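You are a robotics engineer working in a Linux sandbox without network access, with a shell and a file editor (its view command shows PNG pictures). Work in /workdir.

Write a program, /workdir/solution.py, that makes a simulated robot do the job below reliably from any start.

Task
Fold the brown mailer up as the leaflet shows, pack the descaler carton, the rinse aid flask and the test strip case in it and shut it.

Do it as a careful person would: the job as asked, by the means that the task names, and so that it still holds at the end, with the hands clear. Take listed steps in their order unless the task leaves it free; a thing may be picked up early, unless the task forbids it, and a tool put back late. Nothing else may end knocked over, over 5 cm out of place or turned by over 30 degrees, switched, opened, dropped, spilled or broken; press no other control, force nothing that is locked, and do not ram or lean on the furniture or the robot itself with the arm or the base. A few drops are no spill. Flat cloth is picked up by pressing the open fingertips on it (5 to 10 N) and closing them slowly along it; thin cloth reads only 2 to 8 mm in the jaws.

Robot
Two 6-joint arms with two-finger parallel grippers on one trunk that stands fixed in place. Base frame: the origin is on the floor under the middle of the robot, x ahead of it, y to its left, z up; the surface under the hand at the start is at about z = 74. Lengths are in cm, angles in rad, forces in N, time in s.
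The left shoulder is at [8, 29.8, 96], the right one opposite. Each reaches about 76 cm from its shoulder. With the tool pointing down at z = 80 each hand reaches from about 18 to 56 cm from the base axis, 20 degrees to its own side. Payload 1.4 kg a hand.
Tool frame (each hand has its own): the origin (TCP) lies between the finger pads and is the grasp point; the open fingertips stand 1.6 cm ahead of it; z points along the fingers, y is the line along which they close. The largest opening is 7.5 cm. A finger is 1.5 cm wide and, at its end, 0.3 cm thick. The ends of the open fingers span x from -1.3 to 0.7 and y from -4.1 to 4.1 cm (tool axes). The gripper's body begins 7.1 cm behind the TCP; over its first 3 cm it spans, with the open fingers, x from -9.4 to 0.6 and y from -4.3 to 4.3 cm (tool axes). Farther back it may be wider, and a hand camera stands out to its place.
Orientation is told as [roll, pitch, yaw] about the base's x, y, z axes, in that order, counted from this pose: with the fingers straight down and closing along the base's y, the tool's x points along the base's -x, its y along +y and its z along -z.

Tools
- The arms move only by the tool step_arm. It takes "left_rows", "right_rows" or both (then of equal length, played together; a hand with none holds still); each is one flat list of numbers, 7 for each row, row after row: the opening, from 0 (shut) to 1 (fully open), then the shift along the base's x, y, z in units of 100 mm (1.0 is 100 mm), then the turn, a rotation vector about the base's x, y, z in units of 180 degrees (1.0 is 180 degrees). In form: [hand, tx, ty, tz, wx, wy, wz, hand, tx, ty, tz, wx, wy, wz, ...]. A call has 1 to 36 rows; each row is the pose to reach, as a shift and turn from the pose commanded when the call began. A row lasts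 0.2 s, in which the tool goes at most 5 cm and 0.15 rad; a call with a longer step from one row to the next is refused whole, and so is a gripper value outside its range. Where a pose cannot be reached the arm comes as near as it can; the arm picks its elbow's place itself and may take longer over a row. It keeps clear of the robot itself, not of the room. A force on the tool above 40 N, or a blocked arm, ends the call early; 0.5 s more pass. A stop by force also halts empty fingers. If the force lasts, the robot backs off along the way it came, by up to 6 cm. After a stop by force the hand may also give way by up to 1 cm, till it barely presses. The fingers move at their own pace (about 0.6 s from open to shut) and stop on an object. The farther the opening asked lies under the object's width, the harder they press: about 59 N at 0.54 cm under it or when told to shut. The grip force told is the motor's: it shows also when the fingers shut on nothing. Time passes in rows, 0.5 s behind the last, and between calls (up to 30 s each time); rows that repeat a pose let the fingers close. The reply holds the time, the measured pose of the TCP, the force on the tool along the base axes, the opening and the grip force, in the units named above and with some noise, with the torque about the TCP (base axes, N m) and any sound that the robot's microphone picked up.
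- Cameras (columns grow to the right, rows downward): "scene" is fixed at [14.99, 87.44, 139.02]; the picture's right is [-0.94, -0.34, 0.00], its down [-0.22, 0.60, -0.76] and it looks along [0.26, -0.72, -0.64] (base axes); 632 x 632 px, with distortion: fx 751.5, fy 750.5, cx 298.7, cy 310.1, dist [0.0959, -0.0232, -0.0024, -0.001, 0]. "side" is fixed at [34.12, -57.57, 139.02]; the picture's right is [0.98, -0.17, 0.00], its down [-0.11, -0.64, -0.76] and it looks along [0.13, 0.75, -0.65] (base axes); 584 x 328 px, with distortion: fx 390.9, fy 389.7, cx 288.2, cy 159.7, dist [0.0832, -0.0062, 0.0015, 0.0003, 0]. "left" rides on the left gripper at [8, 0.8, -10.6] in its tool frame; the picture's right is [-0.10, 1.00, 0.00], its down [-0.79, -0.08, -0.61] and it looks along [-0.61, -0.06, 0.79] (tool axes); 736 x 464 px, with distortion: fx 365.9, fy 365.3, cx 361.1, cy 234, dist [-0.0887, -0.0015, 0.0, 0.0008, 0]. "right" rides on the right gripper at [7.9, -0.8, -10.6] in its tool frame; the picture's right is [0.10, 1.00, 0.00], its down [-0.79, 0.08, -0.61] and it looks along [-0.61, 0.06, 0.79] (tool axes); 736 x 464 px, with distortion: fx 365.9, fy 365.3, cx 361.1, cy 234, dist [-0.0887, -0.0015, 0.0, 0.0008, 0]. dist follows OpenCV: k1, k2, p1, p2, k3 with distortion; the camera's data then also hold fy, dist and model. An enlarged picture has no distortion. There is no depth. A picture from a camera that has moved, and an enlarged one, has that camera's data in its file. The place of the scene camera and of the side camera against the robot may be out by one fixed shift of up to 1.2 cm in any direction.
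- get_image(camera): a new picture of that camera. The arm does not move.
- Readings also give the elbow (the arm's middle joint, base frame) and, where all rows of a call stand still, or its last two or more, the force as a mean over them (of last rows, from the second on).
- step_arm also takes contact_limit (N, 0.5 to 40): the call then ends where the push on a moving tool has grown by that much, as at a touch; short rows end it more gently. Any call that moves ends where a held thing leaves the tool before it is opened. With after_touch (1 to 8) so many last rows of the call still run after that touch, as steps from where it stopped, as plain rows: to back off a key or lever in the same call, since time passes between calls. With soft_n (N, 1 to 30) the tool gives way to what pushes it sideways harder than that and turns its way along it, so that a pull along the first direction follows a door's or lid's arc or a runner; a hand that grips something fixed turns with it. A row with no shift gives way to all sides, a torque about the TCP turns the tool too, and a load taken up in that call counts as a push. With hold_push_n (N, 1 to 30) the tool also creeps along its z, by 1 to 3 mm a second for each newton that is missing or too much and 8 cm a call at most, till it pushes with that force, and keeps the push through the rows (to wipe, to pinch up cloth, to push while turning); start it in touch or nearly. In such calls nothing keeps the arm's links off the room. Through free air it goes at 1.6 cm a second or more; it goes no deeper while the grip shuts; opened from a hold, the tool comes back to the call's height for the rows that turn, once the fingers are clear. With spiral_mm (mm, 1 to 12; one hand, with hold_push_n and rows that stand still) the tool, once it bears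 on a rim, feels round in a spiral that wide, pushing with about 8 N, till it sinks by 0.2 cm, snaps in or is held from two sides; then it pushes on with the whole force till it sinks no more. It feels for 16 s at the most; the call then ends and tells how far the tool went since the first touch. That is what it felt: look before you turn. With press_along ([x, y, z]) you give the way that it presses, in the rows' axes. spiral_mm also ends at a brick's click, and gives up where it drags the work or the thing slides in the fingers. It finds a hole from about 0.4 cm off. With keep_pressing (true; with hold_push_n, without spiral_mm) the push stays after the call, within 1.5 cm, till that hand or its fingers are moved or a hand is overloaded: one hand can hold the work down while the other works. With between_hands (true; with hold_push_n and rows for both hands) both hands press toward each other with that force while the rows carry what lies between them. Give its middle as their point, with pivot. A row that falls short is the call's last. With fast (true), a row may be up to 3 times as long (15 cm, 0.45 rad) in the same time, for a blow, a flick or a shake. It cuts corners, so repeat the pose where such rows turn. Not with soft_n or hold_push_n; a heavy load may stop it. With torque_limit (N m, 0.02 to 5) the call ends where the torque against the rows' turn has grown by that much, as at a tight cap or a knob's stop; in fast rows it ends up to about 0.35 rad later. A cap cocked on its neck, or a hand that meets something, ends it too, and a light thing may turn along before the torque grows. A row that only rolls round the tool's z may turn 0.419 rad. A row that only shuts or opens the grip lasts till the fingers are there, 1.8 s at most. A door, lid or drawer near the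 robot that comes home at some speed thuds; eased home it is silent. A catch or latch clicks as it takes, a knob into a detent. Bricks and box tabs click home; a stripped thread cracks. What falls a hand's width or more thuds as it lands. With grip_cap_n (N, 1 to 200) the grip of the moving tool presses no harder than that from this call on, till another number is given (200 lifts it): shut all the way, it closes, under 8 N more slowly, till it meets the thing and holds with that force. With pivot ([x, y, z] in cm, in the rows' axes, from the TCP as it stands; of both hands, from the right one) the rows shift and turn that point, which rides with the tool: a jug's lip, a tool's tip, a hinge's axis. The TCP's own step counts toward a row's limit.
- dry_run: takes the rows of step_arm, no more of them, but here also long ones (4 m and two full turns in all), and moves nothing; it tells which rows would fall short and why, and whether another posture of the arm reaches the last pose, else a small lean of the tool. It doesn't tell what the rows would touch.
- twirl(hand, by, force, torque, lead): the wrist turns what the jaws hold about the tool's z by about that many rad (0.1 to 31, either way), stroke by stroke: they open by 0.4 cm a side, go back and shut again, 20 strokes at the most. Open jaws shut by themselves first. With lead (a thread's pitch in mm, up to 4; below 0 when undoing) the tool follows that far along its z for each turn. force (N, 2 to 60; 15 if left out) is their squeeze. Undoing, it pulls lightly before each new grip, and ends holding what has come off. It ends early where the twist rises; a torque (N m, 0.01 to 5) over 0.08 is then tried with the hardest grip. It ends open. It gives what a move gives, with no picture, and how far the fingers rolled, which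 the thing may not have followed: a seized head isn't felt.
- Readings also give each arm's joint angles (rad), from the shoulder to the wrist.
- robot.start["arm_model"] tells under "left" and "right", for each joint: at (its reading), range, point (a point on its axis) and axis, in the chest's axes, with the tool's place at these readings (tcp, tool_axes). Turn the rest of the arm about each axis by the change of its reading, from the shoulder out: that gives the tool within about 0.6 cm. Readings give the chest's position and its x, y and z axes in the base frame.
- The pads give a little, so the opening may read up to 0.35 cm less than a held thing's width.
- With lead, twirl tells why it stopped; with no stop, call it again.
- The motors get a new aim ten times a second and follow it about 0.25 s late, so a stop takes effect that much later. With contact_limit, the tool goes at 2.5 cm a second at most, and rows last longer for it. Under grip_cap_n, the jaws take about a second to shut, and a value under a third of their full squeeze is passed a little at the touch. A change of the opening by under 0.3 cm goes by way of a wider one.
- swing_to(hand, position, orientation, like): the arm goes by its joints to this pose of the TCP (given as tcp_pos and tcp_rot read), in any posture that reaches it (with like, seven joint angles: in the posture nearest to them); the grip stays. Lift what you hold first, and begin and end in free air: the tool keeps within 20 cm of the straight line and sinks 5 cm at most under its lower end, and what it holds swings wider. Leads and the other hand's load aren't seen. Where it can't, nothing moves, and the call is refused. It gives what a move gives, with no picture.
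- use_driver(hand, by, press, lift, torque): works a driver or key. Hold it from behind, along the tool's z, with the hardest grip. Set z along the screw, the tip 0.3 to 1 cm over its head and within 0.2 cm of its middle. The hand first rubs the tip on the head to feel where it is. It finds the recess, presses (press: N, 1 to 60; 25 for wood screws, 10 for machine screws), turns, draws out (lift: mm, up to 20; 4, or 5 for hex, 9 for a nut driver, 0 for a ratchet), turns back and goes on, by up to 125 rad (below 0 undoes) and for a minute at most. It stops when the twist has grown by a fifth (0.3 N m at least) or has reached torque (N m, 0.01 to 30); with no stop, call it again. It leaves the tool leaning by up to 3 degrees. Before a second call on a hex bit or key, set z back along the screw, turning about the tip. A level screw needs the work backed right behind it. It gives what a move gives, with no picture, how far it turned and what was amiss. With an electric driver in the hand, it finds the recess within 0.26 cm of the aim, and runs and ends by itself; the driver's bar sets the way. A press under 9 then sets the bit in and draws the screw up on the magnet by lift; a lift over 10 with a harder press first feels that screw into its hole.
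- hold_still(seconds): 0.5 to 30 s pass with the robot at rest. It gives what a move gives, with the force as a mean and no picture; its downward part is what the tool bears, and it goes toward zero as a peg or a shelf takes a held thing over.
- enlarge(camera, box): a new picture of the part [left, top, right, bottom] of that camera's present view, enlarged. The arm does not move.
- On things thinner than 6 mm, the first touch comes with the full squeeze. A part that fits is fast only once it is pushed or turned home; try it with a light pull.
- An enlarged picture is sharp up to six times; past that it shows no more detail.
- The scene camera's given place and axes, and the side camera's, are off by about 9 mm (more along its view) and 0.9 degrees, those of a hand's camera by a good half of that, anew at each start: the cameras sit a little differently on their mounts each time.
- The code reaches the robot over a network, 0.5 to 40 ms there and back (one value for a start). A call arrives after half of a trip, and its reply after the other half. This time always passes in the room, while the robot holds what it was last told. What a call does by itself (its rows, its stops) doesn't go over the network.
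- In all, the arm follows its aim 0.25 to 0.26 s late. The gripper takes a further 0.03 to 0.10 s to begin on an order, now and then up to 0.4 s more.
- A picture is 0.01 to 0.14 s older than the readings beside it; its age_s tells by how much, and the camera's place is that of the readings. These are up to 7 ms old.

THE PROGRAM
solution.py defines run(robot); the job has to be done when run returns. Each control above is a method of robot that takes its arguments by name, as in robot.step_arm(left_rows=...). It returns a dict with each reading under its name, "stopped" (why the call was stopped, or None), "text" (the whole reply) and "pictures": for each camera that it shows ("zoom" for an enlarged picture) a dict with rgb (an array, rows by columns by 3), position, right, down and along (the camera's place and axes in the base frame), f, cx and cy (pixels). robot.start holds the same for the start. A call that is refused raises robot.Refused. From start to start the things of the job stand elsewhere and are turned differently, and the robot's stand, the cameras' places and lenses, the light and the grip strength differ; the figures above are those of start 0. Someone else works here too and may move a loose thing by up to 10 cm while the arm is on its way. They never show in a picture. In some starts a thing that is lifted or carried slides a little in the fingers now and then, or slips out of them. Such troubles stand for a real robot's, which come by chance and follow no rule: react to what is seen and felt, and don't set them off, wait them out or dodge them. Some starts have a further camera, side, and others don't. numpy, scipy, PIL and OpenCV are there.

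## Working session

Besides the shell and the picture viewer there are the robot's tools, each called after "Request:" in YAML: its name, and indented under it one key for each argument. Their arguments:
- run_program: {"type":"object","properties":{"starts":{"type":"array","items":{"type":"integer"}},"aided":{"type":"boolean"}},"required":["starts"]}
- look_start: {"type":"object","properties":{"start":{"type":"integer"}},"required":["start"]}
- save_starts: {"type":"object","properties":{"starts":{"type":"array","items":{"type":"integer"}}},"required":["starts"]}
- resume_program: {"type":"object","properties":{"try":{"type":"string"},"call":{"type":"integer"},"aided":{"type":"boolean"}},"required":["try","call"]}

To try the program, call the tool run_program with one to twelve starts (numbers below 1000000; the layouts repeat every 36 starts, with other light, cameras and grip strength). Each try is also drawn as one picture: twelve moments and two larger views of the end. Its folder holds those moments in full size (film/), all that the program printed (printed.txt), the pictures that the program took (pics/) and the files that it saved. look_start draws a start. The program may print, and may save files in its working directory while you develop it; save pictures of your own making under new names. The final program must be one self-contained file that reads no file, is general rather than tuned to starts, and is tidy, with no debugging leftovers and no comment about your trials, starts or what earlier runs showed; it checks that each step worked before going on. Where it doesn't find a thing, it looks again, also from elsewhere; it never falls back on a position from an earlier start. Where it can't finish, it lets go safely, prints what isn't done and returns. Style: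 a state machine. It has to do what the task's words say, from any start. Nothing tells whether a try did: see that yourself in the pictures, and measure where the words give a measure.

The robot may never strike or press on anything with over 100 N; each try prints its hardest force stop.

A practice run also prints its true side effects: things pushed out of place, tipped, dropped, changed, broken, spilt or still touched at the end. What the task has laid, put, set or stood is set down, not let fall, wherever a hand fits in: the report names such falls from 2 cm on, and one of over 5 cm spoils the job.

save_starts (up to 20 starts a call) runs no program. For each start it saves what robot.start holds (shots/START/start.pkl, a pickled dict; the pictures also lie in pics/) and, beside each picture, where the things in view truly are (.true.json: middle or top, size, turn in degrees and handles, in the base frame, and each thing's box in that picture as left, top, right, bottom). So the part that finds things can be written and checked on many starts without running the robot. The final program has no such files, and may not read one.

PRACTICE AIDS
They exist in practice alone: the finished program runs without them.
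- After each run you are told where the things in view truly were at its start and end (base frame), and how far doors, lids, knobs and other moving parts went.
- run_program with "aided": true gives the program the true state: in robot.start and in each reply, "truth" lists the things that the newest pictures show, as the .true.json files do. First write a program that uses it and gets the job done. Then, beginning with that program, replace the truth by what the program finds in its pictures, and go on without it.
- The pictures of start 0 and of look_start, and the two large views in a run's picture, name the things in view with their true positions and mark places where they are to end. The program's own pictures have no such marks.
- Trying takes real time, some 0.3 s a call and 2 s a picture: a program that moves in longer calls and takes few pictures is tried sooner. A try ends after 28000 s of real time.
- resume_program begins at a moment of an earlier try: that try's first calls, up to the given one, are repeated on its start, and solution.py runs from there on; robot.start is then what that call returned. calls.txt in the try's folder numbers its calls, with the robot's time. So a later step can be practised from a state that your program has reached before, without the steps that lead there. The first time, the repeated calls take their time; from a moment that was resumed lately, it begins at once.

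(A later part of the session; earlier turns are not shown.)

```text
truly, at the end (base frame, cm): brown mailer middle [38.5, 9.0, 74.1], turned -6.0 degrees; descaler carton middle [38.8, 9.2, 75.2], turned 174.0 degrees; brown mailer inside top [38.5, 9.4, 74.3], turned -6.0 degrees; rinse aid flask middle [37.5, 9.4, 77.1], turned 174.0 degrees; test strip case middle [38.6, 9.3, 78.9], turned 174.0 degrees; brown mailer left wall top middle [29.0, 10.0, 81.1], turned to 81.1 degrees (shut 90.0, open 0.0); brown mailer left back ear middle [29.3, 13.0, 77.5], turned to 89.5 degrees (shut 90.0, open 0.0); brown mailer left lid wing middle [30.4, 10.2, 78.3], turned to 102.6 degrees (shut 90.0, open 0.0); brown mailer lid middle [38.5, 9.2, 80.8], turned to 93.0 degrees (shut 90.0, open 0.0); brown mailer back wall middle [39.0, 14.4, 77.6], turned to 89.5 degrees (shut 90.0, open 0.0); brown mailer left inner wall middle [29.4, 9.9, 77.8], turned to 98.2 degrees (shut 90.0, open 0.0); brown mailer left outer wall middle [28.7, 10.0, 77.6], turned to 89.6 degrees (shut 90.0, open 0.0); brown mailer right wall top middle [47.9, 8.0, 81.1], turned to 81.9 degrees (shut 90.0, open 0.0); brown mailer tuck flap middle [37.9, 4.0, 77.5], turned to 86.3 degrees (shut 90.0, open 0.0); brown mailer front wall middle [37.9, 3.3, 77.6], turned to 84.7 degrees (shut 90.0, open 0.0); brown mailer right lid wing middle [47.2, 8.4, 78.3], turned to 90.1 degrees (shut 90.0, open 0.0)
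truly, parts that move: brown mailer right inner wall turns from 90 (shut) to 0 (open) degrees: 0 at the start, 0 to 113.5 on the way, 97.5 at the end; brown mailer right wall top turns from 90 (shut) to 0 (open) degrees: 0 at the start, -1.2 to 98.9 on the way, 81.9 at the end; brown mailer right back ear turns from 90 (shut) to 0 (open) degrees: 0 at the start, -21.7 to 148.6 on the way, 89.5 at the end; brown mailer right outer wall turns from 90 (shut) to 0 (open) degrees: -0 at the start, -5.5 to 90.4 on the way, 89.6 at the end; brown mailer right lid wing turns from 90 (shut) to 0 (open) degrees: 0 at the start, 0 to 170 on the way, 90.1 at the end; brown mailer left outer wall turns from 90 (shut) to 0 (open) degrees: -0 at the start, -5.3 to 90.4 on the way, 89.6 at the end; brown mailer left wall top turns from 90 (shut) to 0 (open) degrees: 0 at the start, -1.3 to 98.8 on the way, 81.1 at the end; brown mailer right front ear turns from 90 (shut) to 0 (open) degrees: -0 at the start, -22.1 to 154.8 on the way, 89.5 at the end
shift descaler carton: the descaler carton lies elsewhere now
pry front: an arm was stopped
The mailer is packed and shut.

start 139: the program ran to its end; ended at 939 s after 514 calls; force stops 0; side effects: none; picture: runs/093_start139/film.png
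truly, at the start (base frame, cm): brown mailer middle [39.0, 0.7, 74.1], turned -143.0 degrees; descaler carton middle [34.5, -24.9, 74.9], turned -138.0 degrees; brown mailer inside top [39.2, 0.4, 74.3], turned -143.0 degrees; rinse aid flask middle [35.2, 28.5, 75.0], turned -53.0 degrees; test strip case middle [51.4, -34.4, 74.8], turned 92.0 degrees; brown mailer front wall middle [33.6, 7.7, 74.1], turned to 0.0 degrees (shut 90.0, open 0.0); brown mailer left front ear middle [43.1, 14.9, 74.1], turned to -0.0 degrees (shut 90.0, open 0.0); brown mailer right front ear middle [24.2, 0.4, 74.1], turned to -0.0 degrees (shut 90.0, open 0.0); brown mailer left outer wall middle [49.5, 8.8, 74.1], turned to -0.0 degrees (shut 90.0, open 0.0); brown mailer right outer wall middle [28.4, -7.4, 74.1], turned to -0.0 degrees (shut 90.0, open 0.0); brown mailer right back ear middle [34.8, -13.4, 74.1], turned to 0.0 degrees (shut 90.0, open 0.0); brown mailer right wall top middle [25.4, -9.7, 74.1], turned to -0.0 degrees (shut 90.0, open 0.0); brown mailer right inner wall middle [22.4, -11.9, 74.1], turned to 0.0 degrees (shut 90.0, open 0.0); brown mailer left wall top middle [52.5, 11.1, 74.1], turned to 0.0 degrees (shut 90.0, open 0.0); brown mailer back wall middle [44.3, -6.3, 74.1], turned to -0.0 degrees (shut 90.0, open 0.0); brown mailer right lid wing middle [40.7, -20.0, 74.1], turned to 0.0 degrees (shut 90.0, open 0.0)
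truly, at the end (base frame, cm): brown mailer middle [38.4, 7.8, 74.1], turned -10.0 degrees; descaler carton middle [38.3, 8.1, 75.2], turned -10.0 degrees; brown mailer inside top [38.4, 8.2, 74.3], turned -10.0 degrees; rinse aid flask middle [38.7, 8.1, 77.1], turned -9.0 degrees; test strip case middle [39.0, 8.4, 78.9], turned -11.0 degrees; brown mailer left wall top middle [29.0, 9.4, 81.1], turned to 82.4 degrees (shut 90.0, open 0.0); brown mailer left back ear middle [29.5, 12.5, 77.5], turned to 89.5 degrees (shut 90.0, open 0.0); brown mailer left lid wing middle [30.4, 9.6, 78.3], turned to 101.6 degrees (shut 90.0, open 0.0); brown mailer lid middle [38.4, 8.0, 80.8], turned to 93.4 degrees (shut 90.0, open 0.0); brown mailer left inner wall middle [29.4, 9.4, 77.7], turned to 96.9 degrees (shut 90.0, open 0.0); brown mailer left outer wall middle [28.7, 9.5, 77.6], turned to 89.6 degrees (shut 90.0, open 0.0); brown mailer back wall middle [39.3, 13.2, 77.6], turned to 89.1 degrees (shut 90.0, open 0.0); brown mailer left front ear middle [28.4, 6.2, 77.7], turned to 89.5 degrees (shut 90.0, open 0.0); brown mailer tuck flap middle [37.5, 2.8, 77.5], turned to 85.9 degrees (shut 90.0, open 0.0); brown mailer right wall top middle [47.7, 6.1, 81.1], turned to 81.9 degrees (shut 90.0, open 0.0); brown mailer front wall middle [37.4, 2.2, 77.6], turned to 85.0 degrees (shut 90.0, open 0.0)
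truly, parts that move: brown mailer front wall turns from 90 (shut) to 0 (open) degrees: 0 at the start, 0 to 144.3 on the way, 85 at the end; brown mailer left front ear turns from 90 (shut) to 0 (open) degrees: -0 at the start, -21.3 to 154.9 on the way, 89.5 at the end; brown mailer right front ear turns from 90 (shut) to 0 (open) degrees: -0 at the start, -21.3 to 155.2 on the way, 89.5 at the end; brown mailer left outer wall turns from 90 (shut) to 0 (open) degrees: -0 at the start, -2.2 to 90.4 on the way, 89.6 at the end; brown mailer right outer wall turns from 90 (shut) to 0 (open) degrees: -0 at the start, -4.1 to 90.4 on the way, 89.6 at the end; brown mailer right back ear turns from 90 (shut) to 0 (open) degrees: 0 at the start, -27.9 to 149.2 on the way, 89.5 at the end; brown mailer right wall top turns from 90 (shut) to 0 (open) degrees: -0 at the start, -0.8 to 100.5 on the way, 81.9 at the end; brown mailer right inner wall turns from 90 (shut) to 0 (open) degrees: 0 at the start, -0.1 to 111.7 on the way, 97.5 at the end
The mailer is packed and shut.

start 140: the program ran to its end; ended at 958 s after 546 calls; force stops 1, the hardest at 40 N; side effects: none; picture: runs/093_start140/film.png
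truly, at the start (base frame, cm): brown mailer middle [33.1, 16.3, 74.1], turned -95.0 degrees; descaler carton middle [33.6, -22.2, 74.9], turned -112.0 degrees; brown mailer inside top [33.5, 16.3, 74.3], turned -95.0 degrees; rinse aid flask middle [26.3, 42.1, 75.0], turned -117.0 degrees; test strip case middle [53.8, -7.1, 74.8], turned -50.0 degrees; brown mailer right wall top middle [31.8, -0.7, 74.1], turned to 0.0 degrees (shut 90.0, open 0.0); brown mailer right inner wall middle [31.5, -4.4, 74.1], turned to 0.0 degrees (shut 90.0, open 0.0); brown mailer right outer wall middle [32.1, 3.1, 74.1], turned to -0.0 degrees (shut 90.0, open 0.0); brown mailer right front ear middle [23.5, 5.2, 74.1], turned to -0.0 degrees (shut 90.0, open 0.0); brown mailer right back ear middle [40.9, 3.8, 74.1], turned to 0.0 degrees (shut 90.0, open 0.0); brown mailer left outer wall middle [34.2, 29.6, 74.1], turned to -0.0 degrees (shut 90.0, open 0.0); brown mailer left wall top middle [34.5, 33.4, 74.1], turned to 0.0 degrees (shut 90.0, open 0.0); brown mailer left front ear middle [25.4, 28.9, 74.1], turned to -0.0 degrees (shut 90.0, open 0.0); brown mailer left inner wall middle [34.8, 37.1, 74.1], turned to 0.0 degrees (shut 90.0, open 0.0); brown mailer front wall middle [24.3, 17.0, 74.1], turned to 0.0 degrees (shut 90.0, open 0.0); brown mailer left back ear middle [42.8, 27.5, 74.1], turned to 0.0 degrees (shut 90.0, open 0.0)
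truly, at the end (base frame, cm): brown mailer middle [40.0, 7.0, 74.1], turned -9.0 degrees; descaler carton middle [39.9, 7.6, 75.2], turned -9.0 degrees; brown mailer inside top [40.1, 7.4, 74.3], turned -9.0 degrees; rinse aid flask middle [38.9, 7.8, 77.1], turned 171.0 degrees; test strip case middle [40.4, 7.3, 78.9], turned -8.0 degrees; brown mailer left wall top middle [30.6, 8.6, 81.1], turned to 83.0 degrees (shut 90.0, open 0.0); brown mailer left back ear middle [31.2, 11.8, 77.6], turned to 89.4 degrees (shut 90.0, open 0.0); brown mailer left lid wing middle [32.1, 9.1, 78.3], turned to 101.5 degrees (shut 90.0, open 0.0); brown mailer lid middle [40.1, 7.6, 80.8], turned to 96.4 degrees (shut 90.0, open 0.0); brown mailer left inner wall middle [31.0, 8.5, 77.7], turned to 96.4 degrees (shut 90.0, open 0.0); brown mailer left outer wall middle [30.3, 8.6, 77.6], turned to 89.6 degrees (shut 90.0, open 0.0); brown mailer back wall middle [40.9, 12.6, 77.6], turned to 86.1 degrees (shut 90.0, open 0.0); brown mailer left front ear middle [30.1, 5.2, 77.7], turned to 89.5 degrees (shut 90.0, open 0.0); brown mailer tuck flap middle [39.3, 2.2, 77.5], turned to 82.6 degrees (shut 90.0, open 0.0); brown mailer right wall top middle [49.4, 5.5, 81.1], turned to 83.4 degrees (shut 90.0, open 0.0); brown mailer front wall middle [39.1, 1.3, 77.5], turned to 82.9 degrees (shut 90.0, open 0.0)
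truly, parts that move: brown mailer right wall top turns from 90 (shut) to 0 (open) degrees: 0 at the start, -0.6 to 99.1 on the way, 83.4 at the end; brown mailer right inner wall turns from 90 (shut) to 0 (open) degrees: 0 at the start, -0.1 to 109.3 on the way, 96 at the end; brown mailer right outer wall turns from 90 (shut) to 0 (open) degrees: -0 at the start, -1.3 to 90.4 on the way, 89.6 at the end; brown mailer right front ear turns from 90 (shut) to 0 (open) degrees: -0 at the start, -22.6 to 155 on the way, 89.6 at the end; brown mailer right back ear turns from 90 (shut) to 0 (open) degrees: 0 at the start, -27.9 to 149.2 on the way, 89.5 at the end; brown mailer left outer wall turns from 90 (shut) to 0 (open) degrees: -0 at the start, -2.1 to 90.4 on the way, 89.6 at the end; brown mailer left wall top turns from 90 (shut) to 0 (open) degrees: 0 at the start, -1.6 to 98.6 on the way, 83 at the end; brown mailer left front ear turns from 90 (shut) to 0 (open) degrees: -0 at the start, -22.6 to 154.9 on the way, 89.5 at the end
pry front: an arm was stopped
The mailer is packed and shut.

start 141: the program ran to its end; ended at 960 s after 527 calls; force stops 0; side effects: none; picture: runs/093_start141/film.png
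truly, at the start (base frame, cm): brown mailer middle [35.0, 0.5, 74.1], turned -141.0 degrees; descaler carton middle [29.3, -29.3, 74.9], turned -41.0 degrees; brown mailer inside top [35.2, 0.1, 74.3], turned -141.0 degrees; rinse aid flask middle [32.2, 26.7, 75.0], turned 15.0 degrees; test strip case middle [53.3, -31.3, 74.8], turned -29.0 degrees; brown mailer right back ear middle [31.1, -13.8, 74.1], turned to 0.0 degrees (shut 90.0, open 0.0); brown mailer front wall middle [29.5, 7.4, 74.1], turned to 0.0 degrees (shut 90.0, open 0.0); brown mailer right outer wall middle [24.6, -7.8, 74.1], turned to -0.0 degrees (shut 90.0, open 0.0); brown mailer right front ear middle [20.3, -0.1, 74.1], turned to -0.0 degrees (shut 90.0, open 0.0); brown mailer right lid wing middle [37.1, -20.3, 74.1], turned to 0.0 degrees (shut 90.0, open 0.0); brown mailer right wall top middle [21.6, -10.2, 74.1], turned to -0.0 degrees (shut 90.0, open 0.0); brown mailer right inner wall middle [18.7, -12.5, 74.1], turned to -0.0 degrees (shut 90.0, open 0.0); brown mailer back wall middle [40.5, -6.5, 74.1], turned to -0.0 degrees (shut 90.0, open 0.0); brown mailer left front ear middle [38.9, 14.7, 74.1], turned to -0.0 degrees (shut 90.0, open 0.0); brown mailer lid middle [45.9, -13.3, 74.1], turned to -0.0 degrees (shut 90.0, open 0.0); brown mailer left outer wall middle [45.4, 8.7, 74.1], turned to -0.0 degrees (shut 90.0, open 0.0)
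truly, at the end (base frame, cm): brown mailer middle [38.1, 6.4, 74.1], turned -10.0 degrees; descaler carton middle [38.0, 6.9, 75.2], turned 170.0 degrees; brown mailer inside top [38.1, 6.8, 74.3], turned -10.0 degrees; rinse aid flask middle [38.7, 6.6, 77.1], turned -8.0 degrees; test strip case middle [38.5, 7.0, 78.9], turned 168.0 degrees; brown mailer left wall top middle [28.7, 8.1, 81.1], turned to 82.4 degrees (shut 90.0, open 0.0); brown mailer left back ear middle [29.3, 11.2, 77.6], turned to 89.5 degrees (shut 90.0, open 0.0); brown mailer left lid wing middle [30.1, 8.5, 78.3], turned to 101.6 degrees (shut 90.0, open 0.0); brown mailer lid middle [38.2, 6.9, 80.8], turned to 95.8 degrees (shut 90.0, open 0.0); brown mailer back wall middle [39.1, 11.9, 77.6], turned to 86.7 degrees (shut 90.0, open 0.0); brown mailer left inner wall middle [29.1, 8.0, 77.7], turned to 97.0 degrees (shut 90.0, open 0.0); brown mailer left outer wall middle [28.4, 8.1, 77.6], turned to 89.6 degrees (shut 90.0, open 0.0); brown mailer left front ear middle [28.1, 4.8, 77.7], turned to 89.4 degrees (shut 90.0, open 0.0); brown mailer right wall top middle [47.4, 4.6, 81.1], turned to 84.2 degrees (shut 90.0, open 0.0); brown mailer tuck flap middle [37.2, 1.6, 77.5], turned to 83.3 degrees (shut 90.0, open 0.0); brown mailer front wall middle [37.0, 0.7, 77.6], turned to 84.7 degrees (shut 90.0, open 0.0)
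truly, parts that move: brown mailer right back ear turns from 90 (shut) to 0 (open) degrees: 0 at the start, -27.9 to 148.9 on the way, 89.5 at the end; brown mailer front wall turns from 90 (shut) to 0 (open) degrees: 0 at the start, 0 to 145.9 on the way, 84.7 at the end; brown mailer right outer wall turns from 90 (shut) to 0 (open) degrees: -0 at the start, -3.3 to 90.4 on the way, 89.6 at the end; brown mailer right front ear turns from 90 (shut) to 0 (open) degrees: -0 at the start, -25.8 to 154.7 on the way, 89.4 at the end; brown mailer right lid wing turns from 90 (shut) to 0 (open) degrees: 0 at the start, 0 to 172 on the way, 96.2 at the end; brown mailer right wall top turns from 90 (shut) to 0 (open) degrees: -0 at the start, -0.8 to 100.2 on the way, 84.2 at the end; brown mailer right inner wall turns from 90 (shut) to 0 (open) degrees: -0 at the start, -0 to 105.8 on the way, 95.2 at the end; brown mailer back wall turns from 90 (shut) to 0 (open) degrees: -0 at the start, -0.1 to 147.2 on the way, 86.7 at the end
The mailer is packed and shut.

start 142: the program ran to its end; ended at 925 s after 522 calls; force stops 0; side effects: none; picture: runs/093_start142/film.png
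truly, at the start (base frame, cm): brown mailer middle [46.1, 8.2, 74.1], turned -106.0 degrees; descaler carton middle [38.4, -25.5, 74.9], turned 139.0 degrees; brown mailer inside top [46.5, 8.1, 74.3], turned -106.0 degrees; rinse aid flask middle [48.2, 39.4, 75.0], turned -174.0 degrees; test strip case middle [52.3, -17.1, 74.8], turned 112.0 degrees; brown mailer front wall middle [37.6, 10.7, 74.1], turned to 0.0 degrees (shut 90.0, open 0.0); brown mailer right front ear middle [34.4, -0.7, 74.1], turned to -0.0 degrees (shut 90.0, open 0.0); brown mailer left front ear middle [41.1, 22.1, 74.1], turned to -0.0 degrees (shut 90.0, open 0.0); brown mailer right inner wall middle [40.2, -11.7, 74.1], turned to 0.0 degrees (shut 90.0, open 0.0); brown mailer right wall top middle [41.3, -8.2, 74.1], turned to 0.0 degrees (shut 90.0, open 0.0); brown mailer right outer wall middle [42.3, -4.5, 74.1], turned to -0.0 degrees (shut 90.0, open 0.0); brown mailer left outer wall middle [49.8, 21.0, 74.1], turned to -0.0 degrees (shut 90.0, open 0.0); brown mailer left wall top middle [50.9, 24.6, 74.1], turned to 0.0 degrees (shut 90.0, open 0.0); brown mailer right back ear middle [51.1, -5.6, 74.1], turned to 0.0 degrees (shut 90.0, open 0.0); brown mailer left inner wall middle [52.0, 28.2, 74.1], turned to 0.0 degrees (shut 90.0, open 0.0); brown mailer back wall middle [54.6, 5.7, 74.1], turned to -0.0 degrees (shut 90.0, open 0.0)
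truly, at the end (base frame, cm): brown mailer middle [38.0, 7.3, 74.1], turned -9.0 degrees; descaler carton middle [38.2, 7.9, 75.2], turned -10.0 degrees; brown mailer inside top [38.1, 7.7, 74.3], turned -9.0 degrees; rinse aid flask middle [37.3, 7.6, 77.1], turned 169.0 degrees; test strip case middle [38.4, 7.8, 78.9], turned -10.0 degrees; brown mailer left wall top middle [28.6, 8.9, 81.1], turned to 83.5 degrees (shut 90.0, open 0.0); brown mailer left back ear middle [29.2, 12.0, 77.6], turned to 89.5 degrees (shut 90.0, open 0.0); brown mailer left lid wing middle [30.1, 9.3, 78.3], turned to 101.8 degrees (shut 90.0, open 0.0); brown mailer lid middle [38.1, 7.8, 80.8], turned to 95.5 degrees (shut 90.0, open 0.0); brown mailer back wall middle [38.9, 12.8, 77.6], turned to 87.0 degrees (shut 90.0, open 0.0); brown mailer left inner wall middle [29.0, 8.8, 77.7], turned to 95.8 degrees (shut 90.0, open 0.0); brown mailer left outer wall middle [28.3, 8.9, 77.6], turned to 89.6 degrees (shut 90.0, open 0.0); brown mailer left front ear middle [28.1, 5.5, 77.7], turned to 89.4 degrees (shut 90.0, open 0.0); brown mailer right wall top middle [47.4, 5.8, 81.1], turned to 83.3 degrees (shut 90.0, open 0.0); brown mailer tuck flap middle [37.2, 2.5, 77.5], turned to 83.6 degrees (shut 90.0, open 0.0); brown mailer front wall middle [37.1, 1.6, 77.6], turned to 83.6 degrees (shut 90.0, open 0.0)
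truly, parts that move: brown mailer front wall turns from 90 (shut) to 0 (open) degrees: 0 at the start, 0 to 144.2 on the way, 83.6 at the end; brown mailer right front ear turns from 90 (shut) to 0 (open) degrees: -0 at the start, -21.1 to 155.3 on the way, 89.4 at the end; brown mailer left front ear turns from 90 (shut) to 0 (open) degrees: -0 at the start, -21.1 to 155.1 on the way, 89.4 at the end; brown mailer right inner wall turns from 90 (shut) to 0 (open) degrees: 0 at the start, 0 to 113.1 on the way, 96 at the end; brown mailer right wall top turns from 90 (shut) to 0 (open) degrees: 0 at the start, -1.4 to 99.6 on the way, 83.3 at the end; brown mailer right outer wall turns from 90 (shut) to 0 (open) degrees: -0 at the start, -7 to 90.4 on the way, 89.6 at the end; brown mailer left outer wall turns from 90 (shut) to 0 (open) degrees: -0 at the start, -1.1 to 90.4 on the way, 89.6 at the end; brown mailer left wall top turns from 90 (shut) to 0 (open) degrees: 0 at the start, -1.3 to 98.8 on the way, 83.5 at the end
pack test strip case: an arm was stopped
The mailer is packed and shut.

start 143: the program ran to its end; ended at 1058 s after 577 calls; force stops 0; side effects: none; picture: runs/093_start143/film.png
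truly, at the start (base frame, cm): brown mailer middle [27.6, 7.9, 74.1], turned -88.0 degrees; descaler carton middle [33.0, -21.7, 74.9], turned 76.0 degrees; brown mailer inside top [28.0, 7.9, 74.3], turned -88.0 degrees; rinse aid flask middle [45.1, 38.7, 75.0], turned -64.0 degrees; test strip case middle [50.7, -20.2, 74.8], turned -170.0 degrees; brown mailer left back ear middle [35.8, 20.1, 74.1], turned to 0.0 degrees (shut 90.0, open 0.0); brown mailer left outer wall middle [27.0, 21.2, 74.1], turned to -0.0 degrees (shut 90.0, open 0.0); brown mailer left lid wing middle [44.6, 19.8, 74.1], turned to 0.0 degrees (shut 90.0, open 0.0); brown mailer left wall top middle [26.9, 25.0, 74.1], turned to 0.0 degrees (shut 90.0, open 0.0); brown mailer back wall middle [36.4, 8.2, 74.1], turned to -0.0 degrees (shut 90.0, open 0.0); brown mailer right wall top middle [28.2, -9.2, 74.1], turned to 0.0 degrees (shut 90.0, open 0.0); brown mailer right inner wall middle [28.4, -12.9, 74.1], turned to 0.0 degrees (shut 90.0, open 0.0); brown mailer right outer wall middle [28.1, -5.4, 74.1], turned to -0.0 degrees (shut 90.0, open 0.0); brown mailer left inner wall middle [26.7, 28.7, 74.1], turned to 0.0 degrees (shut 90.0, open 0.0); brown mailer right back ear middle [36.7, -3.7, 74.1], turned to 0.0 degrees (shut 90.0, open 0.0); brown mailer lid middle [45.1, 8.6, 74.1], turned to -0.0 degrees (shut 90.0, open 0.0)
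truly, at the end (base frame, cm): brown mailer middle [39.4, 9.3, 74.1], turned -13.0 degrees; descaler carton middle [39.2, 9.7, 75.2], turned 167.0 degrees; brown mailer inside top [39.5, 9.7, 74.3], turned -13.0 degrees; rinse aid flask middle [39.9, 9.8, 77.1], turned -10.0 degrees; brown mailer left wall top middle [30.1, 11.4, 81.1], turned to 82.2 degrees (shut 90.0, open 0.0); brown mailer left back ear middle [30.8, 14.4, 77.5], turned to 89.5 degrees (shut 90.0, open 0.0); brown mailer left lid wing middle [31.6, 11.6, 78.3], turned to 102.5 degrees (shut 90.0, open 0.0); brown mailer lid middle [39.5, 9.6, 80.8], turned to 93.9 degrees (shut 90.0, open 0.0); brown mailer left inner wall middle [30.5, 11.4, 77.7], turned to 97.1 degrees (shut 90.0, open 0.0); brown mailer left outer wall middle [29.8, 11.5, 77.6], turned to 89.6 degrees (shut 90.0, open 0.0); brown mailer back wall middle [40.6, 14.7, 77.6], turned to 88.6 degrees (shut 90.0, open 0.0); brown mailer left front ear middle [29.4, 8.3, 77.6], turned to 89.5 degrees (shut 90.0, open 0.0); brown mailer tuck flap middle [38.3, 4.5, 77.5], turned to 85.4 degrees (shut 90.0, open 0.0); brown mailer right wall top middle [48.7, 7.2, 81.1], turned to 83.4 degrees (shut 90.0, open 0.0); brown mailer front wall middle [38.2, 3.8, 77.6], turned to 86.0 degrees (shut 90.0, open 0.0); brown mailer right lid wing middle [48.0, 7.9, 78.3], turned to 90.2 degrees (shut 90.0, open 0.0)
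truly, parts that move: brown mailer left back ear turns from 90 (shut) to 0 (open) degrees: 0 at the start, -7.2 to 149.9 on the way, 89.5 at the end; brown mailer left outer wall turns from 90 (shut) to 0 (open) degrees: -0 at the start, -2.4 to 90.4 on the way, 89.6 at the end; brown mailer left lid wing turns from 90 (shut) to 0 (open) degrees: 0 at the start, 0 to 172 on the way, 102.5 at the end; brown mailer left wall top turns from 90 (shut) to 0 (open) degrees: 0 at the start, -1.4 to 99 on the way, 82.2 at the end; brown mailer back wall turns from 90 (shut) to 0 (open) degrees: -0 at the start, -0.3 to 138.5 on the way, 88.6 at the end; brown mailer right wall top turns from 90 (shut) to 0 (open) degrees: 0 at the start, -0.8 to 98.6 on the way, 83.4 at the end; brown mailer right inner wall turns from 90 (shut) to 0 (open) degrees: 0 at the start, -0.1 to 108.6 on the way, 96 at the end; brown mailer right outer wall turns from 90 (shut) to 0 (open) degrees: -0 at the start, -3 to 90.4 on the way, 89.6 at the end
The mailer is packed and shut.

start 144: the program ran to its end; ended at 992 s after 564 calls; force stops 0; side effects: none; picture: runs/093_start144/film.png
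truly, at the start (base frame, cm): brown mailer middle [40.9, 17.5, 74.1], turned 122.0 degrees; descaler carton middle [32.3, -14.8, 74.9], turned 130.0 degrees; brown mailer inside top [40.5, 17.3, 74.3], turned 122.0 degrees; rinse aid flask middle [35.6, 48.7, 75.0], turned -142.0 degrees; test strip case middle [57.8, -12.6, 74.8], turned -137.0 degrees; brown mailer right wall top middle [31.8, 32.0, 74.1], turned to 0.0 degrees (shut 90.0, open 0.0); brown mailer right outer wall middle [33.8, 28.8, 74.1], turned to -0.0 degrees (shut 90.0, open 0.0); brown mailer right inner wall middle [29.8, 35.1, 74.1], turned to 0.0 degrees (shut 90.0, open 0.0); brown mailer left lid wing middle [32.0, -1.3, 74.1], turned to 0.0 degrees (shut 90.0, open 0.0); brown mailer right back ear middle [27.2, 23.0, 74.1], turned to 0.0 degrees (shut 90.0, open 0.0); brown mailer tuck flap middle [18.9, 3.8, 74.1], turned to -0.0 degrees (shut 90.0, open 0.0); brown mailer lid middle [26.0, 8.2, 74.1], turned to -0.0 degrees (shut 90.0, open 0.0); brown mailer right front ear middle [41.9, 32.2, 74.1], turned to -0.0 degrees (shut 90.0, open 0.0); brown mailer left back ear middle [39.8, 2.8, 74.1], turned to 0.0 degrees (shut 90.0, open 0.0); brown mailer back wall middle [33.4, 12.8, 74.1], turned to -0.0 degrees (shut 90.0, open 0.0); brown mailer right lid wing middle [20.0, 17.7, 74.1], turned to 0.0 degrees (shut 90.0, open 0.0)
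truly, at the end (base frame, cm): brown mailer middle [38.1, 8.1, 74.1], turned -11.0 degrees; descaler carton middle [37.7, 7.8, 75.2], turned 172.0 degrees; brown mailer inside top [38.2, 8.4, 74.3], turned -11.0 degrees; rinse aid flask middle [37.0, 8.5, 77.1], turned 170.0 degrees; test strip case middle [38.6, 8.4, 78.9], turned -11.0 degrees; brown mailer left wall top middle [28.8, 9.8, 81.1], turned to 82.9 degrees (shut 90.0, open 0.0); brown mailer left back ear middle [29.4, 12.9, 77.5], turned to 89.5 degrees (shut 90.0, open 0.0); brown mailer left lid wing middle [30.2, 10.1, 78.3], turned to 101.6 degrees (shut 90.0, open 0.0); brown mailer lid middle [38.2, 8.4, 80.8], turned to 94.5 degrees (shut 90.0, open 0.0); brown mailer left inner wall middle [29.1, 9.8, 77.7], turned to 96.4 degrees (shut 90.0, open 0.0); brown mailer left outer wall middle [28.5, 9.9, 77.6], turned to 89.6 degrees (shut 90.0, open 0.0); brown mailer back wall middle [39.2, 13.5, 77.6], turned to 88.0 degrees (shut 90.0, open 0.0); brown mailer left front ear middle [28.2, 6.5, 77.7], turned to 89.4 degrees (shut 90.0, open 0.0); brown mailer right wall top middle [47.5, 6.3, 81.1], turned to 82.4 degrees (shut 90.0, open 0.0); brown mailer tuck flap middle [37.2, 3.2, 77.5], turned to 84.6 degrees (shut 90.0, open 0.0); brown mailer front wall middle [37.1, 2.4, 77.6], turned to 83.4 degrees (shut 90.0, open 0.0)
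truly, parts that move: brown mailer right wall top turns from 90 (shut) to 0 (open) degrees: 0 at the start, -1.5 to 98.3 on the way, 82.4 at the end; brown mailer right outer wall turns from 90 (shut) to 0 (open) degrees: -0 at the start, -1.9 to 90.4 on the way, 89.6 at the end; brown mailer right inner wall turns from 90 (shut) to 0 (open) degrees: 0 at the start, 0 to 110.8 on the way, 96.9 at the end; brown mailer left lid wing turns from 90 (shut) to 0 (open) degrees: 0 at the start, 0 to 172 on the way, 101.6 at the end; brown mailer right back ear turns from 90 (shut) to 0 (open) degrees: 0 at the start, -27.9 to 150.6 on the way, 89.5 at the end; brown mailer tuck flap turns from 90 (shut) to 0 (open) degrees: -0 at the start, -0 to 114.6 on the way, 84.6 at the end; brown mailer lid turns from 90 (shut) to 0 (open) degrees: -0 at the start, -137.3 to 94.6 on the way, 94.5 at the end; brown mailer right front ear turns from 90 (shut) to 0 (open) degrees: -0 at the start, -7.9 to 154.6 on the way, 89.4 at the end
shift test strip case: the test strip case lies elsewhere now
The mailer is packed and shut.

start 145: the program ran to its end; ended at 960 s after 527 calls; force stops 0; side effects: none; picture: runs/093_start145/film.png
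truly, at the start (base frame, cm): brown mailer middle [30.0, -0.6, 74.1], turned -74.0 degrees; descaler carton middle [26.3, -23.9, 74.9], turned -179.0 degrees; brown mailer inside top [30.3, -0.5, 74.3], turned -74.0 degrees; rinse aid flask middle [34.7, 37.6, 75.0], turned 48.0 degrees; test strip case middle [48.7, -32.1, 74.8], turned -3.0 degrees; brown mailer left back ear middle [35.0, 13.3, 74.1], turned to 0.0 degrees (shut 90.0, open 0.0); brown mailer left outer wall middle [26.2, 12.2, 74.1], turned to -0.0 degrees (shut 90.0, open 0.0); brown mailer left wall top middle [25.2, 15.8, 74.1], turned to 0.0 degrees (shut 90.0, open 0.0); brown mailer left inner wall middle [24.2, 19.4, 74.1], turned to 0.0 degrees (shut 90.0, open 0.0); brown mailer back wall middle [38.5, 1.9, 74.1], turned to -0.0 degrees (shut 90.0, open 0.0); brown mailer left lid wing middle [43.6, 15.1, 74.1], turned to 0.0 degrees (shut 90.0, open 0.0); brown mailer left front ear middle [18.3, 8.4, 74.1], turned to -0.0 degrees (shut 90.0, open 0.0); brown mailer lid middle [46.8, 4.3, 74.1], turned to -0.0 degrees (shut 90.0, open 0.0); brown mailer front wall middle [21.5, -3.1, 74.1], turned to 0.0 degrees (shut 90.0, open 0.0); brown mailer right front ear middle [24.9, -14.4, 74.1], turned to -0.0 degrees (shut 90.0, open 0.0); brown mailer right wall top middle [34.7, -17.0, 74.1], turned to 0.0 degrees (shut 90.0, open 0.0)
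truly, at the end (base frame, cm): brown mailer middle [38.9, 9.4, 74.1], turned -9.0 degrees; descaler carton middle [38.9, 9.7, 75.2], turned -10.0 degrees; brown mailer inside top [39.0, 9.8, 74.3], turned -9.0 degrees; rinse aid flask middle [39.5, 9.7, 77.1], turned -7.0 degrees; test strip case middle [39.0, 9.5, 78.9], turned 172.0 degrees; brown mailer left wall top middle [29.5, 10.9, 81.1], turned to 83.6 degrees (shut 90.0, open 0.0); brown mailer left back ear middle [30.0, 14.0, 77.5], turned to 89.5 degrees (shut 90.0, open 0.0); brown mailer left lid wing middle [31.0, 11.2, 78.3], turned to 102.8 degrees (shut 90.0, open 0.0); brown mailer lid middle [39.0, 9.8, 80.8], turned to 94.4 degrees (shut 90.0, open 0.0); brown mailer left inner wall middle [29.9, 10.8, 77.7], turned to 95.8 degrees (shut 90.0, open 0.0); brown mailer left outer wall middle [29.2, 10.9, 77.6], turned to 89.6 degrees (shut 90.0, open 0.0); brown mailer back wall middle [39.8, 14.9, 77.6], turned to 88.1 degrees (shut 90.0, open 0.0); brown mailer left front ear middle [29.0, 7.5, 77.7], turned to 89.6 degrees (shut 90.0, open 0.0); brown mailer right wall top middle [48.4, 8.0, 81.1], turned to 83.0 degrees (shut 90.0, open 0.0); brown mailer tuck flap middle [38.2, 4.5, 77.5], turned to 84.8 degrees (shut 90.0, open 0.0); brown mailer front wall middle [38.1, 3.7, 77.5], turned to 82.9 degrees (shut 90.0, open 0.0)
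truly, parts that move: brown mailer left back ear turns from 90 (shut) to 0 (open) degrees: 0 at the start, -21.1 to 150.3 on the way, 89.5 at the end; brown mailer left outer wall turns from 90 (shut) to 0 (open) degrees: -0 at the start, -3.1 to 90.4 on the way, 89.6 at the end; brown mailer left wall top turns from 90 (shut) to 0 (open) degrees: 0 at the start, -1.1 to 99.3 on the way, 83.6 at the end; brown mailer left inner wall turns from 90 (shut) to 0 (open) degrees: 0 at the start, 0 to 111.3 on the way, 95.8 at the end; brown mailer back wall turns from 90 (shut) to 0 (open) degrees: -0 at the start, -0.1 to 144.2 on the way, 88.1 at the end; brown mailer left lid wing turns from 90 (shut) to 0 (open) degrees: 0 at the start, 0 to 172 on the way, 102.8 at the end; brown mailer left front ear turns from 90 (shut) to 0 (open) degrees: -0 at the start, -27.2 to 155.3 on the way, 89.6 at the end; brown mailer lid turns from 90 (shut) to 0 (open) degrees: -0 at the start, -133.4 to 94.4 on the way, 94.4 at the end
The mailer is packed and shut.

start 146: the program ran to its end; ended at 1121 s after 640 calls; force stops 0; side effects: none; picture: runs/093_start146/film.png
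truly, at the start (base frame, cm): brown mailer middle [36.7, 19.4, 74.1], turned -73.0 degrees; descaler carton middle [29.2, -22.4, 74.9], turned -132.0 degrees; brown mailer inside top [37.0, 19.5, 74.3], turned -73.0 degrees; rinse aid flask middle [43.4, 39.6, 75.0], turned 20.0 degrees; test strip case middle [28.2, -8.0, 74.8], turned 64.0 degrees; brown mailer left front ear middle [24.8, 28.2, 74.1], turned to -0.0 degrees (shut 90.0, open 0.0); brown mailer left outer wall middle [32.7, 32.1, 74.1], turned to -0.0 degrees (shut 90.0, open 0.0); brown mailer right front ear middle [31.9, 5.4, 74.1], turned to -0.0 degrees (shut 90.0, open 0.0); brown mailer left wall top middle [31.6, 35.7, 74.1], turned to 0.0 degrees (shut 90.0, open 0.0); brown mailer front wall middle [28.2, 16.8, 74.1], turned to 0.0 degrees (shut 90.0, open 0.0); brown mailer left inner wall middle [30.5, 39.3, 74.1], turned to 0.0 degrees (shut 90.0, open 0.0); brown mailer left back ear middle [41.5, 33.3, 74.1], turned to 0.0 degrees (shut 90.0, open 0.0); brown mailer right outer wall middle [40.6, 6.7, 74.1], turned to -0.0 degrees (shut 90.0, open 0.0); brown mailer right wall top middle [41.7, 3.1, 74.1], turned to 0.0 degrees (shut 90.0, open 0.0); brown mailer right inner wall middle [42.8, -0.5, 74.1], turned to 0.0 degrees (shut 90.0, open 0.0); brown mailer back wall middle [45.1, 22.0, 74.1], turned to -0.0 degrees (shut 90.0, open 0.0)
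truly, at the end (base frame, cm): brown mailer middle [39.2, 7.9, 74.1], turned -12.0 degrees; descaler carton middle [38.8, 8.0, 75.2], turned 168.0 degrees; brown mailer inside top [39.3, 8.3, 74.3], turned -12.0 degrees; rinse aid flask middle [38.9, 7.9, 77.1], turned -9.0 degrees; test strip case middle [38.3, 7.9, 78.9], turned 170.0 degrees; brown mailer left wall top middle [29.9, 9.8, 81.1], turned to 83.6 degrees (shut 90.0, open 0.0); brown mailer left back ear middle [30.5, 12.9, 77.5], turned to 89.5 degrees (shut 90.0, open 0.0); brown mailer left lid wing middle [31.3, 10.1, 78.3], turned to 101.6 degrees (shut 90.0, open 0.0); brown mailer lid middle [39.3, 8.3, 80.8], turned to 94.4 degrees (shut 90.0, open 0.0); brown mailer left inner wall middle [30.3, 9.8, 77.7], turned to 95.8 degrees (shut 90.0, open 0.0); brown mailer left outer wall middle [29.6, 9.9, 77.6], turned to 89.6 degrees (shut 90.0, open 0.0); brown mailer back wall middle [40.3, 13.3, 77.6], turned to 88.1 degrees (shut 90.0, open 0.0); brown mailer left front ear middle [29.2, 6.6, 77.7], turned to 89.5 degrees (shut 90.0, open 0.0); brown mailer tuck flap middle [38.2, 3.0, 77.5], turned to 84.8 degrees (shut 90.0, open 0.0); brown mailer right wall top middle [48.5, 6.0, 81.1], turned to 85.3 degrees (shut 90.0, open 0.0); brown mailer front wall middle [38.1, 2.3, 77.6], turned to 85.1 degrees (shut 90.0, open 0.0)
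truly, parts that move: brown mailer left front ear turns from 90 (shut) to 0 (open) degrees: -0 at the start, -27.9 to 154.7 on the way, 89.5 at the end; brown mailer left outer wall turns from 90 (shut) to 0 (open) degrees: -0 at the start, -0.1 to 90.4 on the way, 89.6 at the end; brown mailer right front ear turns from 90 (shut) to 0 (open) degrees: -0 at the start, -27.9 to 154.9 on the way, 89.5 at the end; brown mailer left wall top turns from 90 (shut) to 0 (open) degrees: 0 at the start, -1.3 to 98.8 on the way, 83.6 at the end; brown mailer front wall turns from 90 (shut) to 0 (open) degrees: 0 at the start, 0 to 147 on the way, 85.1 at the end; brown mailer left inner wall turns from 90 (shut) to 0 (open) degrees: 0 at the start, -0.1 to 111.2 on the way, 95.8 at the end; brown mailer left back ear turns from 90 (shut) to 0 (open) degrees: 0 at the start, -8.2 to 150.4 on the way, 89.5 at the end; brown mailer right outer wall turns from 90 (shut) to 0 (open) degrees: -0 at the start, -0.9 to 90.4 on the way, 89.6 at the end
survey: the descaler carton is nowhere to be seen
crank: an arm was stopped
The mailer is packed and shut.

start 147: the program ran to its end; ended at 974 s after 539 calls; force stops 1, the hardest at 40 N; side effects: none; picture: runs/093_start147/film.png
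truly, at the start (base frame, cm): brown mailer middle [36.5, 4.5, 74.1], turned -19.0 degrees; descaler carton middle [37.1, -23.5, 74.9], turned 20.0 degrees; brown mailer inside top [36.6, 4.9, 74.3], turned -19.0 degrees; rinse aid flask middle [23.1, 27.3, 75.0], turned 118.0 degrees; test strip case middle [50.5, -18.8, 74.8], turned 56.0 degrees; brown mailer left back ear middle [28.0, 16.5, 74.1], turned to 0.0 degrees (shut 90.0, open 0.0); brown mailer left lid wing middle [31.4, 24.7, 74.1], turned to 0.0 degrees (shut 90.0, open 0.0); brown mailer left outer wall middle [23.9, 8.7, 74.1], turned to -0.0 degrees (shut 90.0, open 0.0); brown mailer back wall middle [39.3, 12.9, 74.1], turned to -0.0 degrees (shut 90.0, open 0.0); brown mailer left wall top middle [20.3, 9.9, 74.1], turned to -0.0 degrees (shut 90.0, open 0.0); brown mailer front wall middle [33.7, -3.9, 74.1], turned to 0.0 degrees (shut 90.0, open 0.0); brown mailer lid middle [42.1, 21.2, 74.1], turned to -0.0 degrees (shut 90.0, open 0.0); brown mailer left inner wall middle [16.8, 11.1, 74.1], turned to -0.0 degrees (shut 90.0, open 0.0); brown mailer left front ear middle [22.5, 0.0, 74.1], turned to -0.0 degrees (shut 90.0, open 0.0); brown mailer right front ear middle [45.0, -7.5, 74.1], turned to -0.0 degrees (shut 90.0, open 0.0); brown mailer tuck flap middle [44.7, 29.0, 74.1], turned to -0.0 degrees (shut 90.0, open 0.0)
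truly, at the end (base frame, cm): brown mailer middle [39.4, 7.6, 74.1], turned -9.0 degrees; descaler carton middle [39.6, 8.0, 75.2], turned 170.0 degrees; brown mailer inside top [39.5, 8.0, 74.3], turned -9.0 degrees; rinse aid flask middle [38.6, 8.5, 77.1], turned 170.0 degrees; test strip case middle [39.7, 8.0, 78.9], turned 169.0 degrees; brown mailer left wall top middle [30.0, 9.1, 81.1], turned to 82.6 degrees (shut 90.0, open 0.0); brown mailer left back ear middle [30.5, 12.2, 77.5], turned to 89.5 degrees (shut 90.0, open 0.0); brown mailer left lid wing middle [31.4, 9.4, 78.3], turned to 101.5 degrees (shut 90.0, open 0.0); brown mailer lid middle [39.5, 7.9, 80.8], turned to 93.9 degrees (shut 90.0, open 0.0); brown mailer left inner wall middle [30.4, 9.1, 77.7], turned to 96.8 degrees (shut 90.0, open 0.0); brown mailer left outer wall middle [29.7, 9.2, 77.6], turned to 89.6 degrees (shut 90.0, open 0.0); brown mailer back wall middle [40.3, 13.0, 77.6], turned to 88.6 degrees (shut 90.0, open 0.0); brown mailer left front ear middle [29.5, 5.9, 77.6], turned to 89.5 degrees (shut 90.0, open 0.0); brown mailer right wall top middle [48.8, 6.1, 81.1], turned to 84.7 degrees (shut 90.0, open 0.0); brown mailer tuck flap middle [38.6, 2.7, 77.5], turned to 85.4 degrees (shut 90.0, open 0.0); brown mailer front wall middle [38.5, 2.0, 77.6], turned to 85.2 degrees (shut 90.0, open 0.0)
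truly, parts that move: brown mailer left back ear turns from 90 (shut) to 0 (open) degrees: 0 at the start, -28 to 149.3 on the way, 89.5 at the end; brown mailer left lid wing turns from 90 (shut) to 0 (open) degrees: 0 at the start, 0 to 172 on the way, 101.5 at the end; brown mailer left outer wall turns from 90 (shut) to 0 (open) degrees: -0 at the start, -2 to 90.4 on the way, 89.6 at the end; brown mailer back wall turns from 90 (shut) to 0 (open) degrees: -0 at the start, -0.1 to 147.2 on the way, 88.6 at the end; brown mailer left wall top turns from 90 (shut) to 0 (open) degrees: -0 at the start, -1.3 to 98.7 on the way, 82.6 at the end; brown mailer front wall turns from 90 (shut) to 0 (open) degrees: 0 at the start, 0 to 143.9 on the way, 85.2 at the end; brown mailer lid turns from 90 (shut) to 0 (open) degrees: -0 at the start, -137.8 to 94 on the way, 93.9 at the end; brown mailer left inner wall turns from 90 (shut) to 0 (open) degrees: -0 at the start, -0 to 113.6 on the way, 96.8 at the end
pry right inner: an arm was stopped
The mailer is packed and shut.
```

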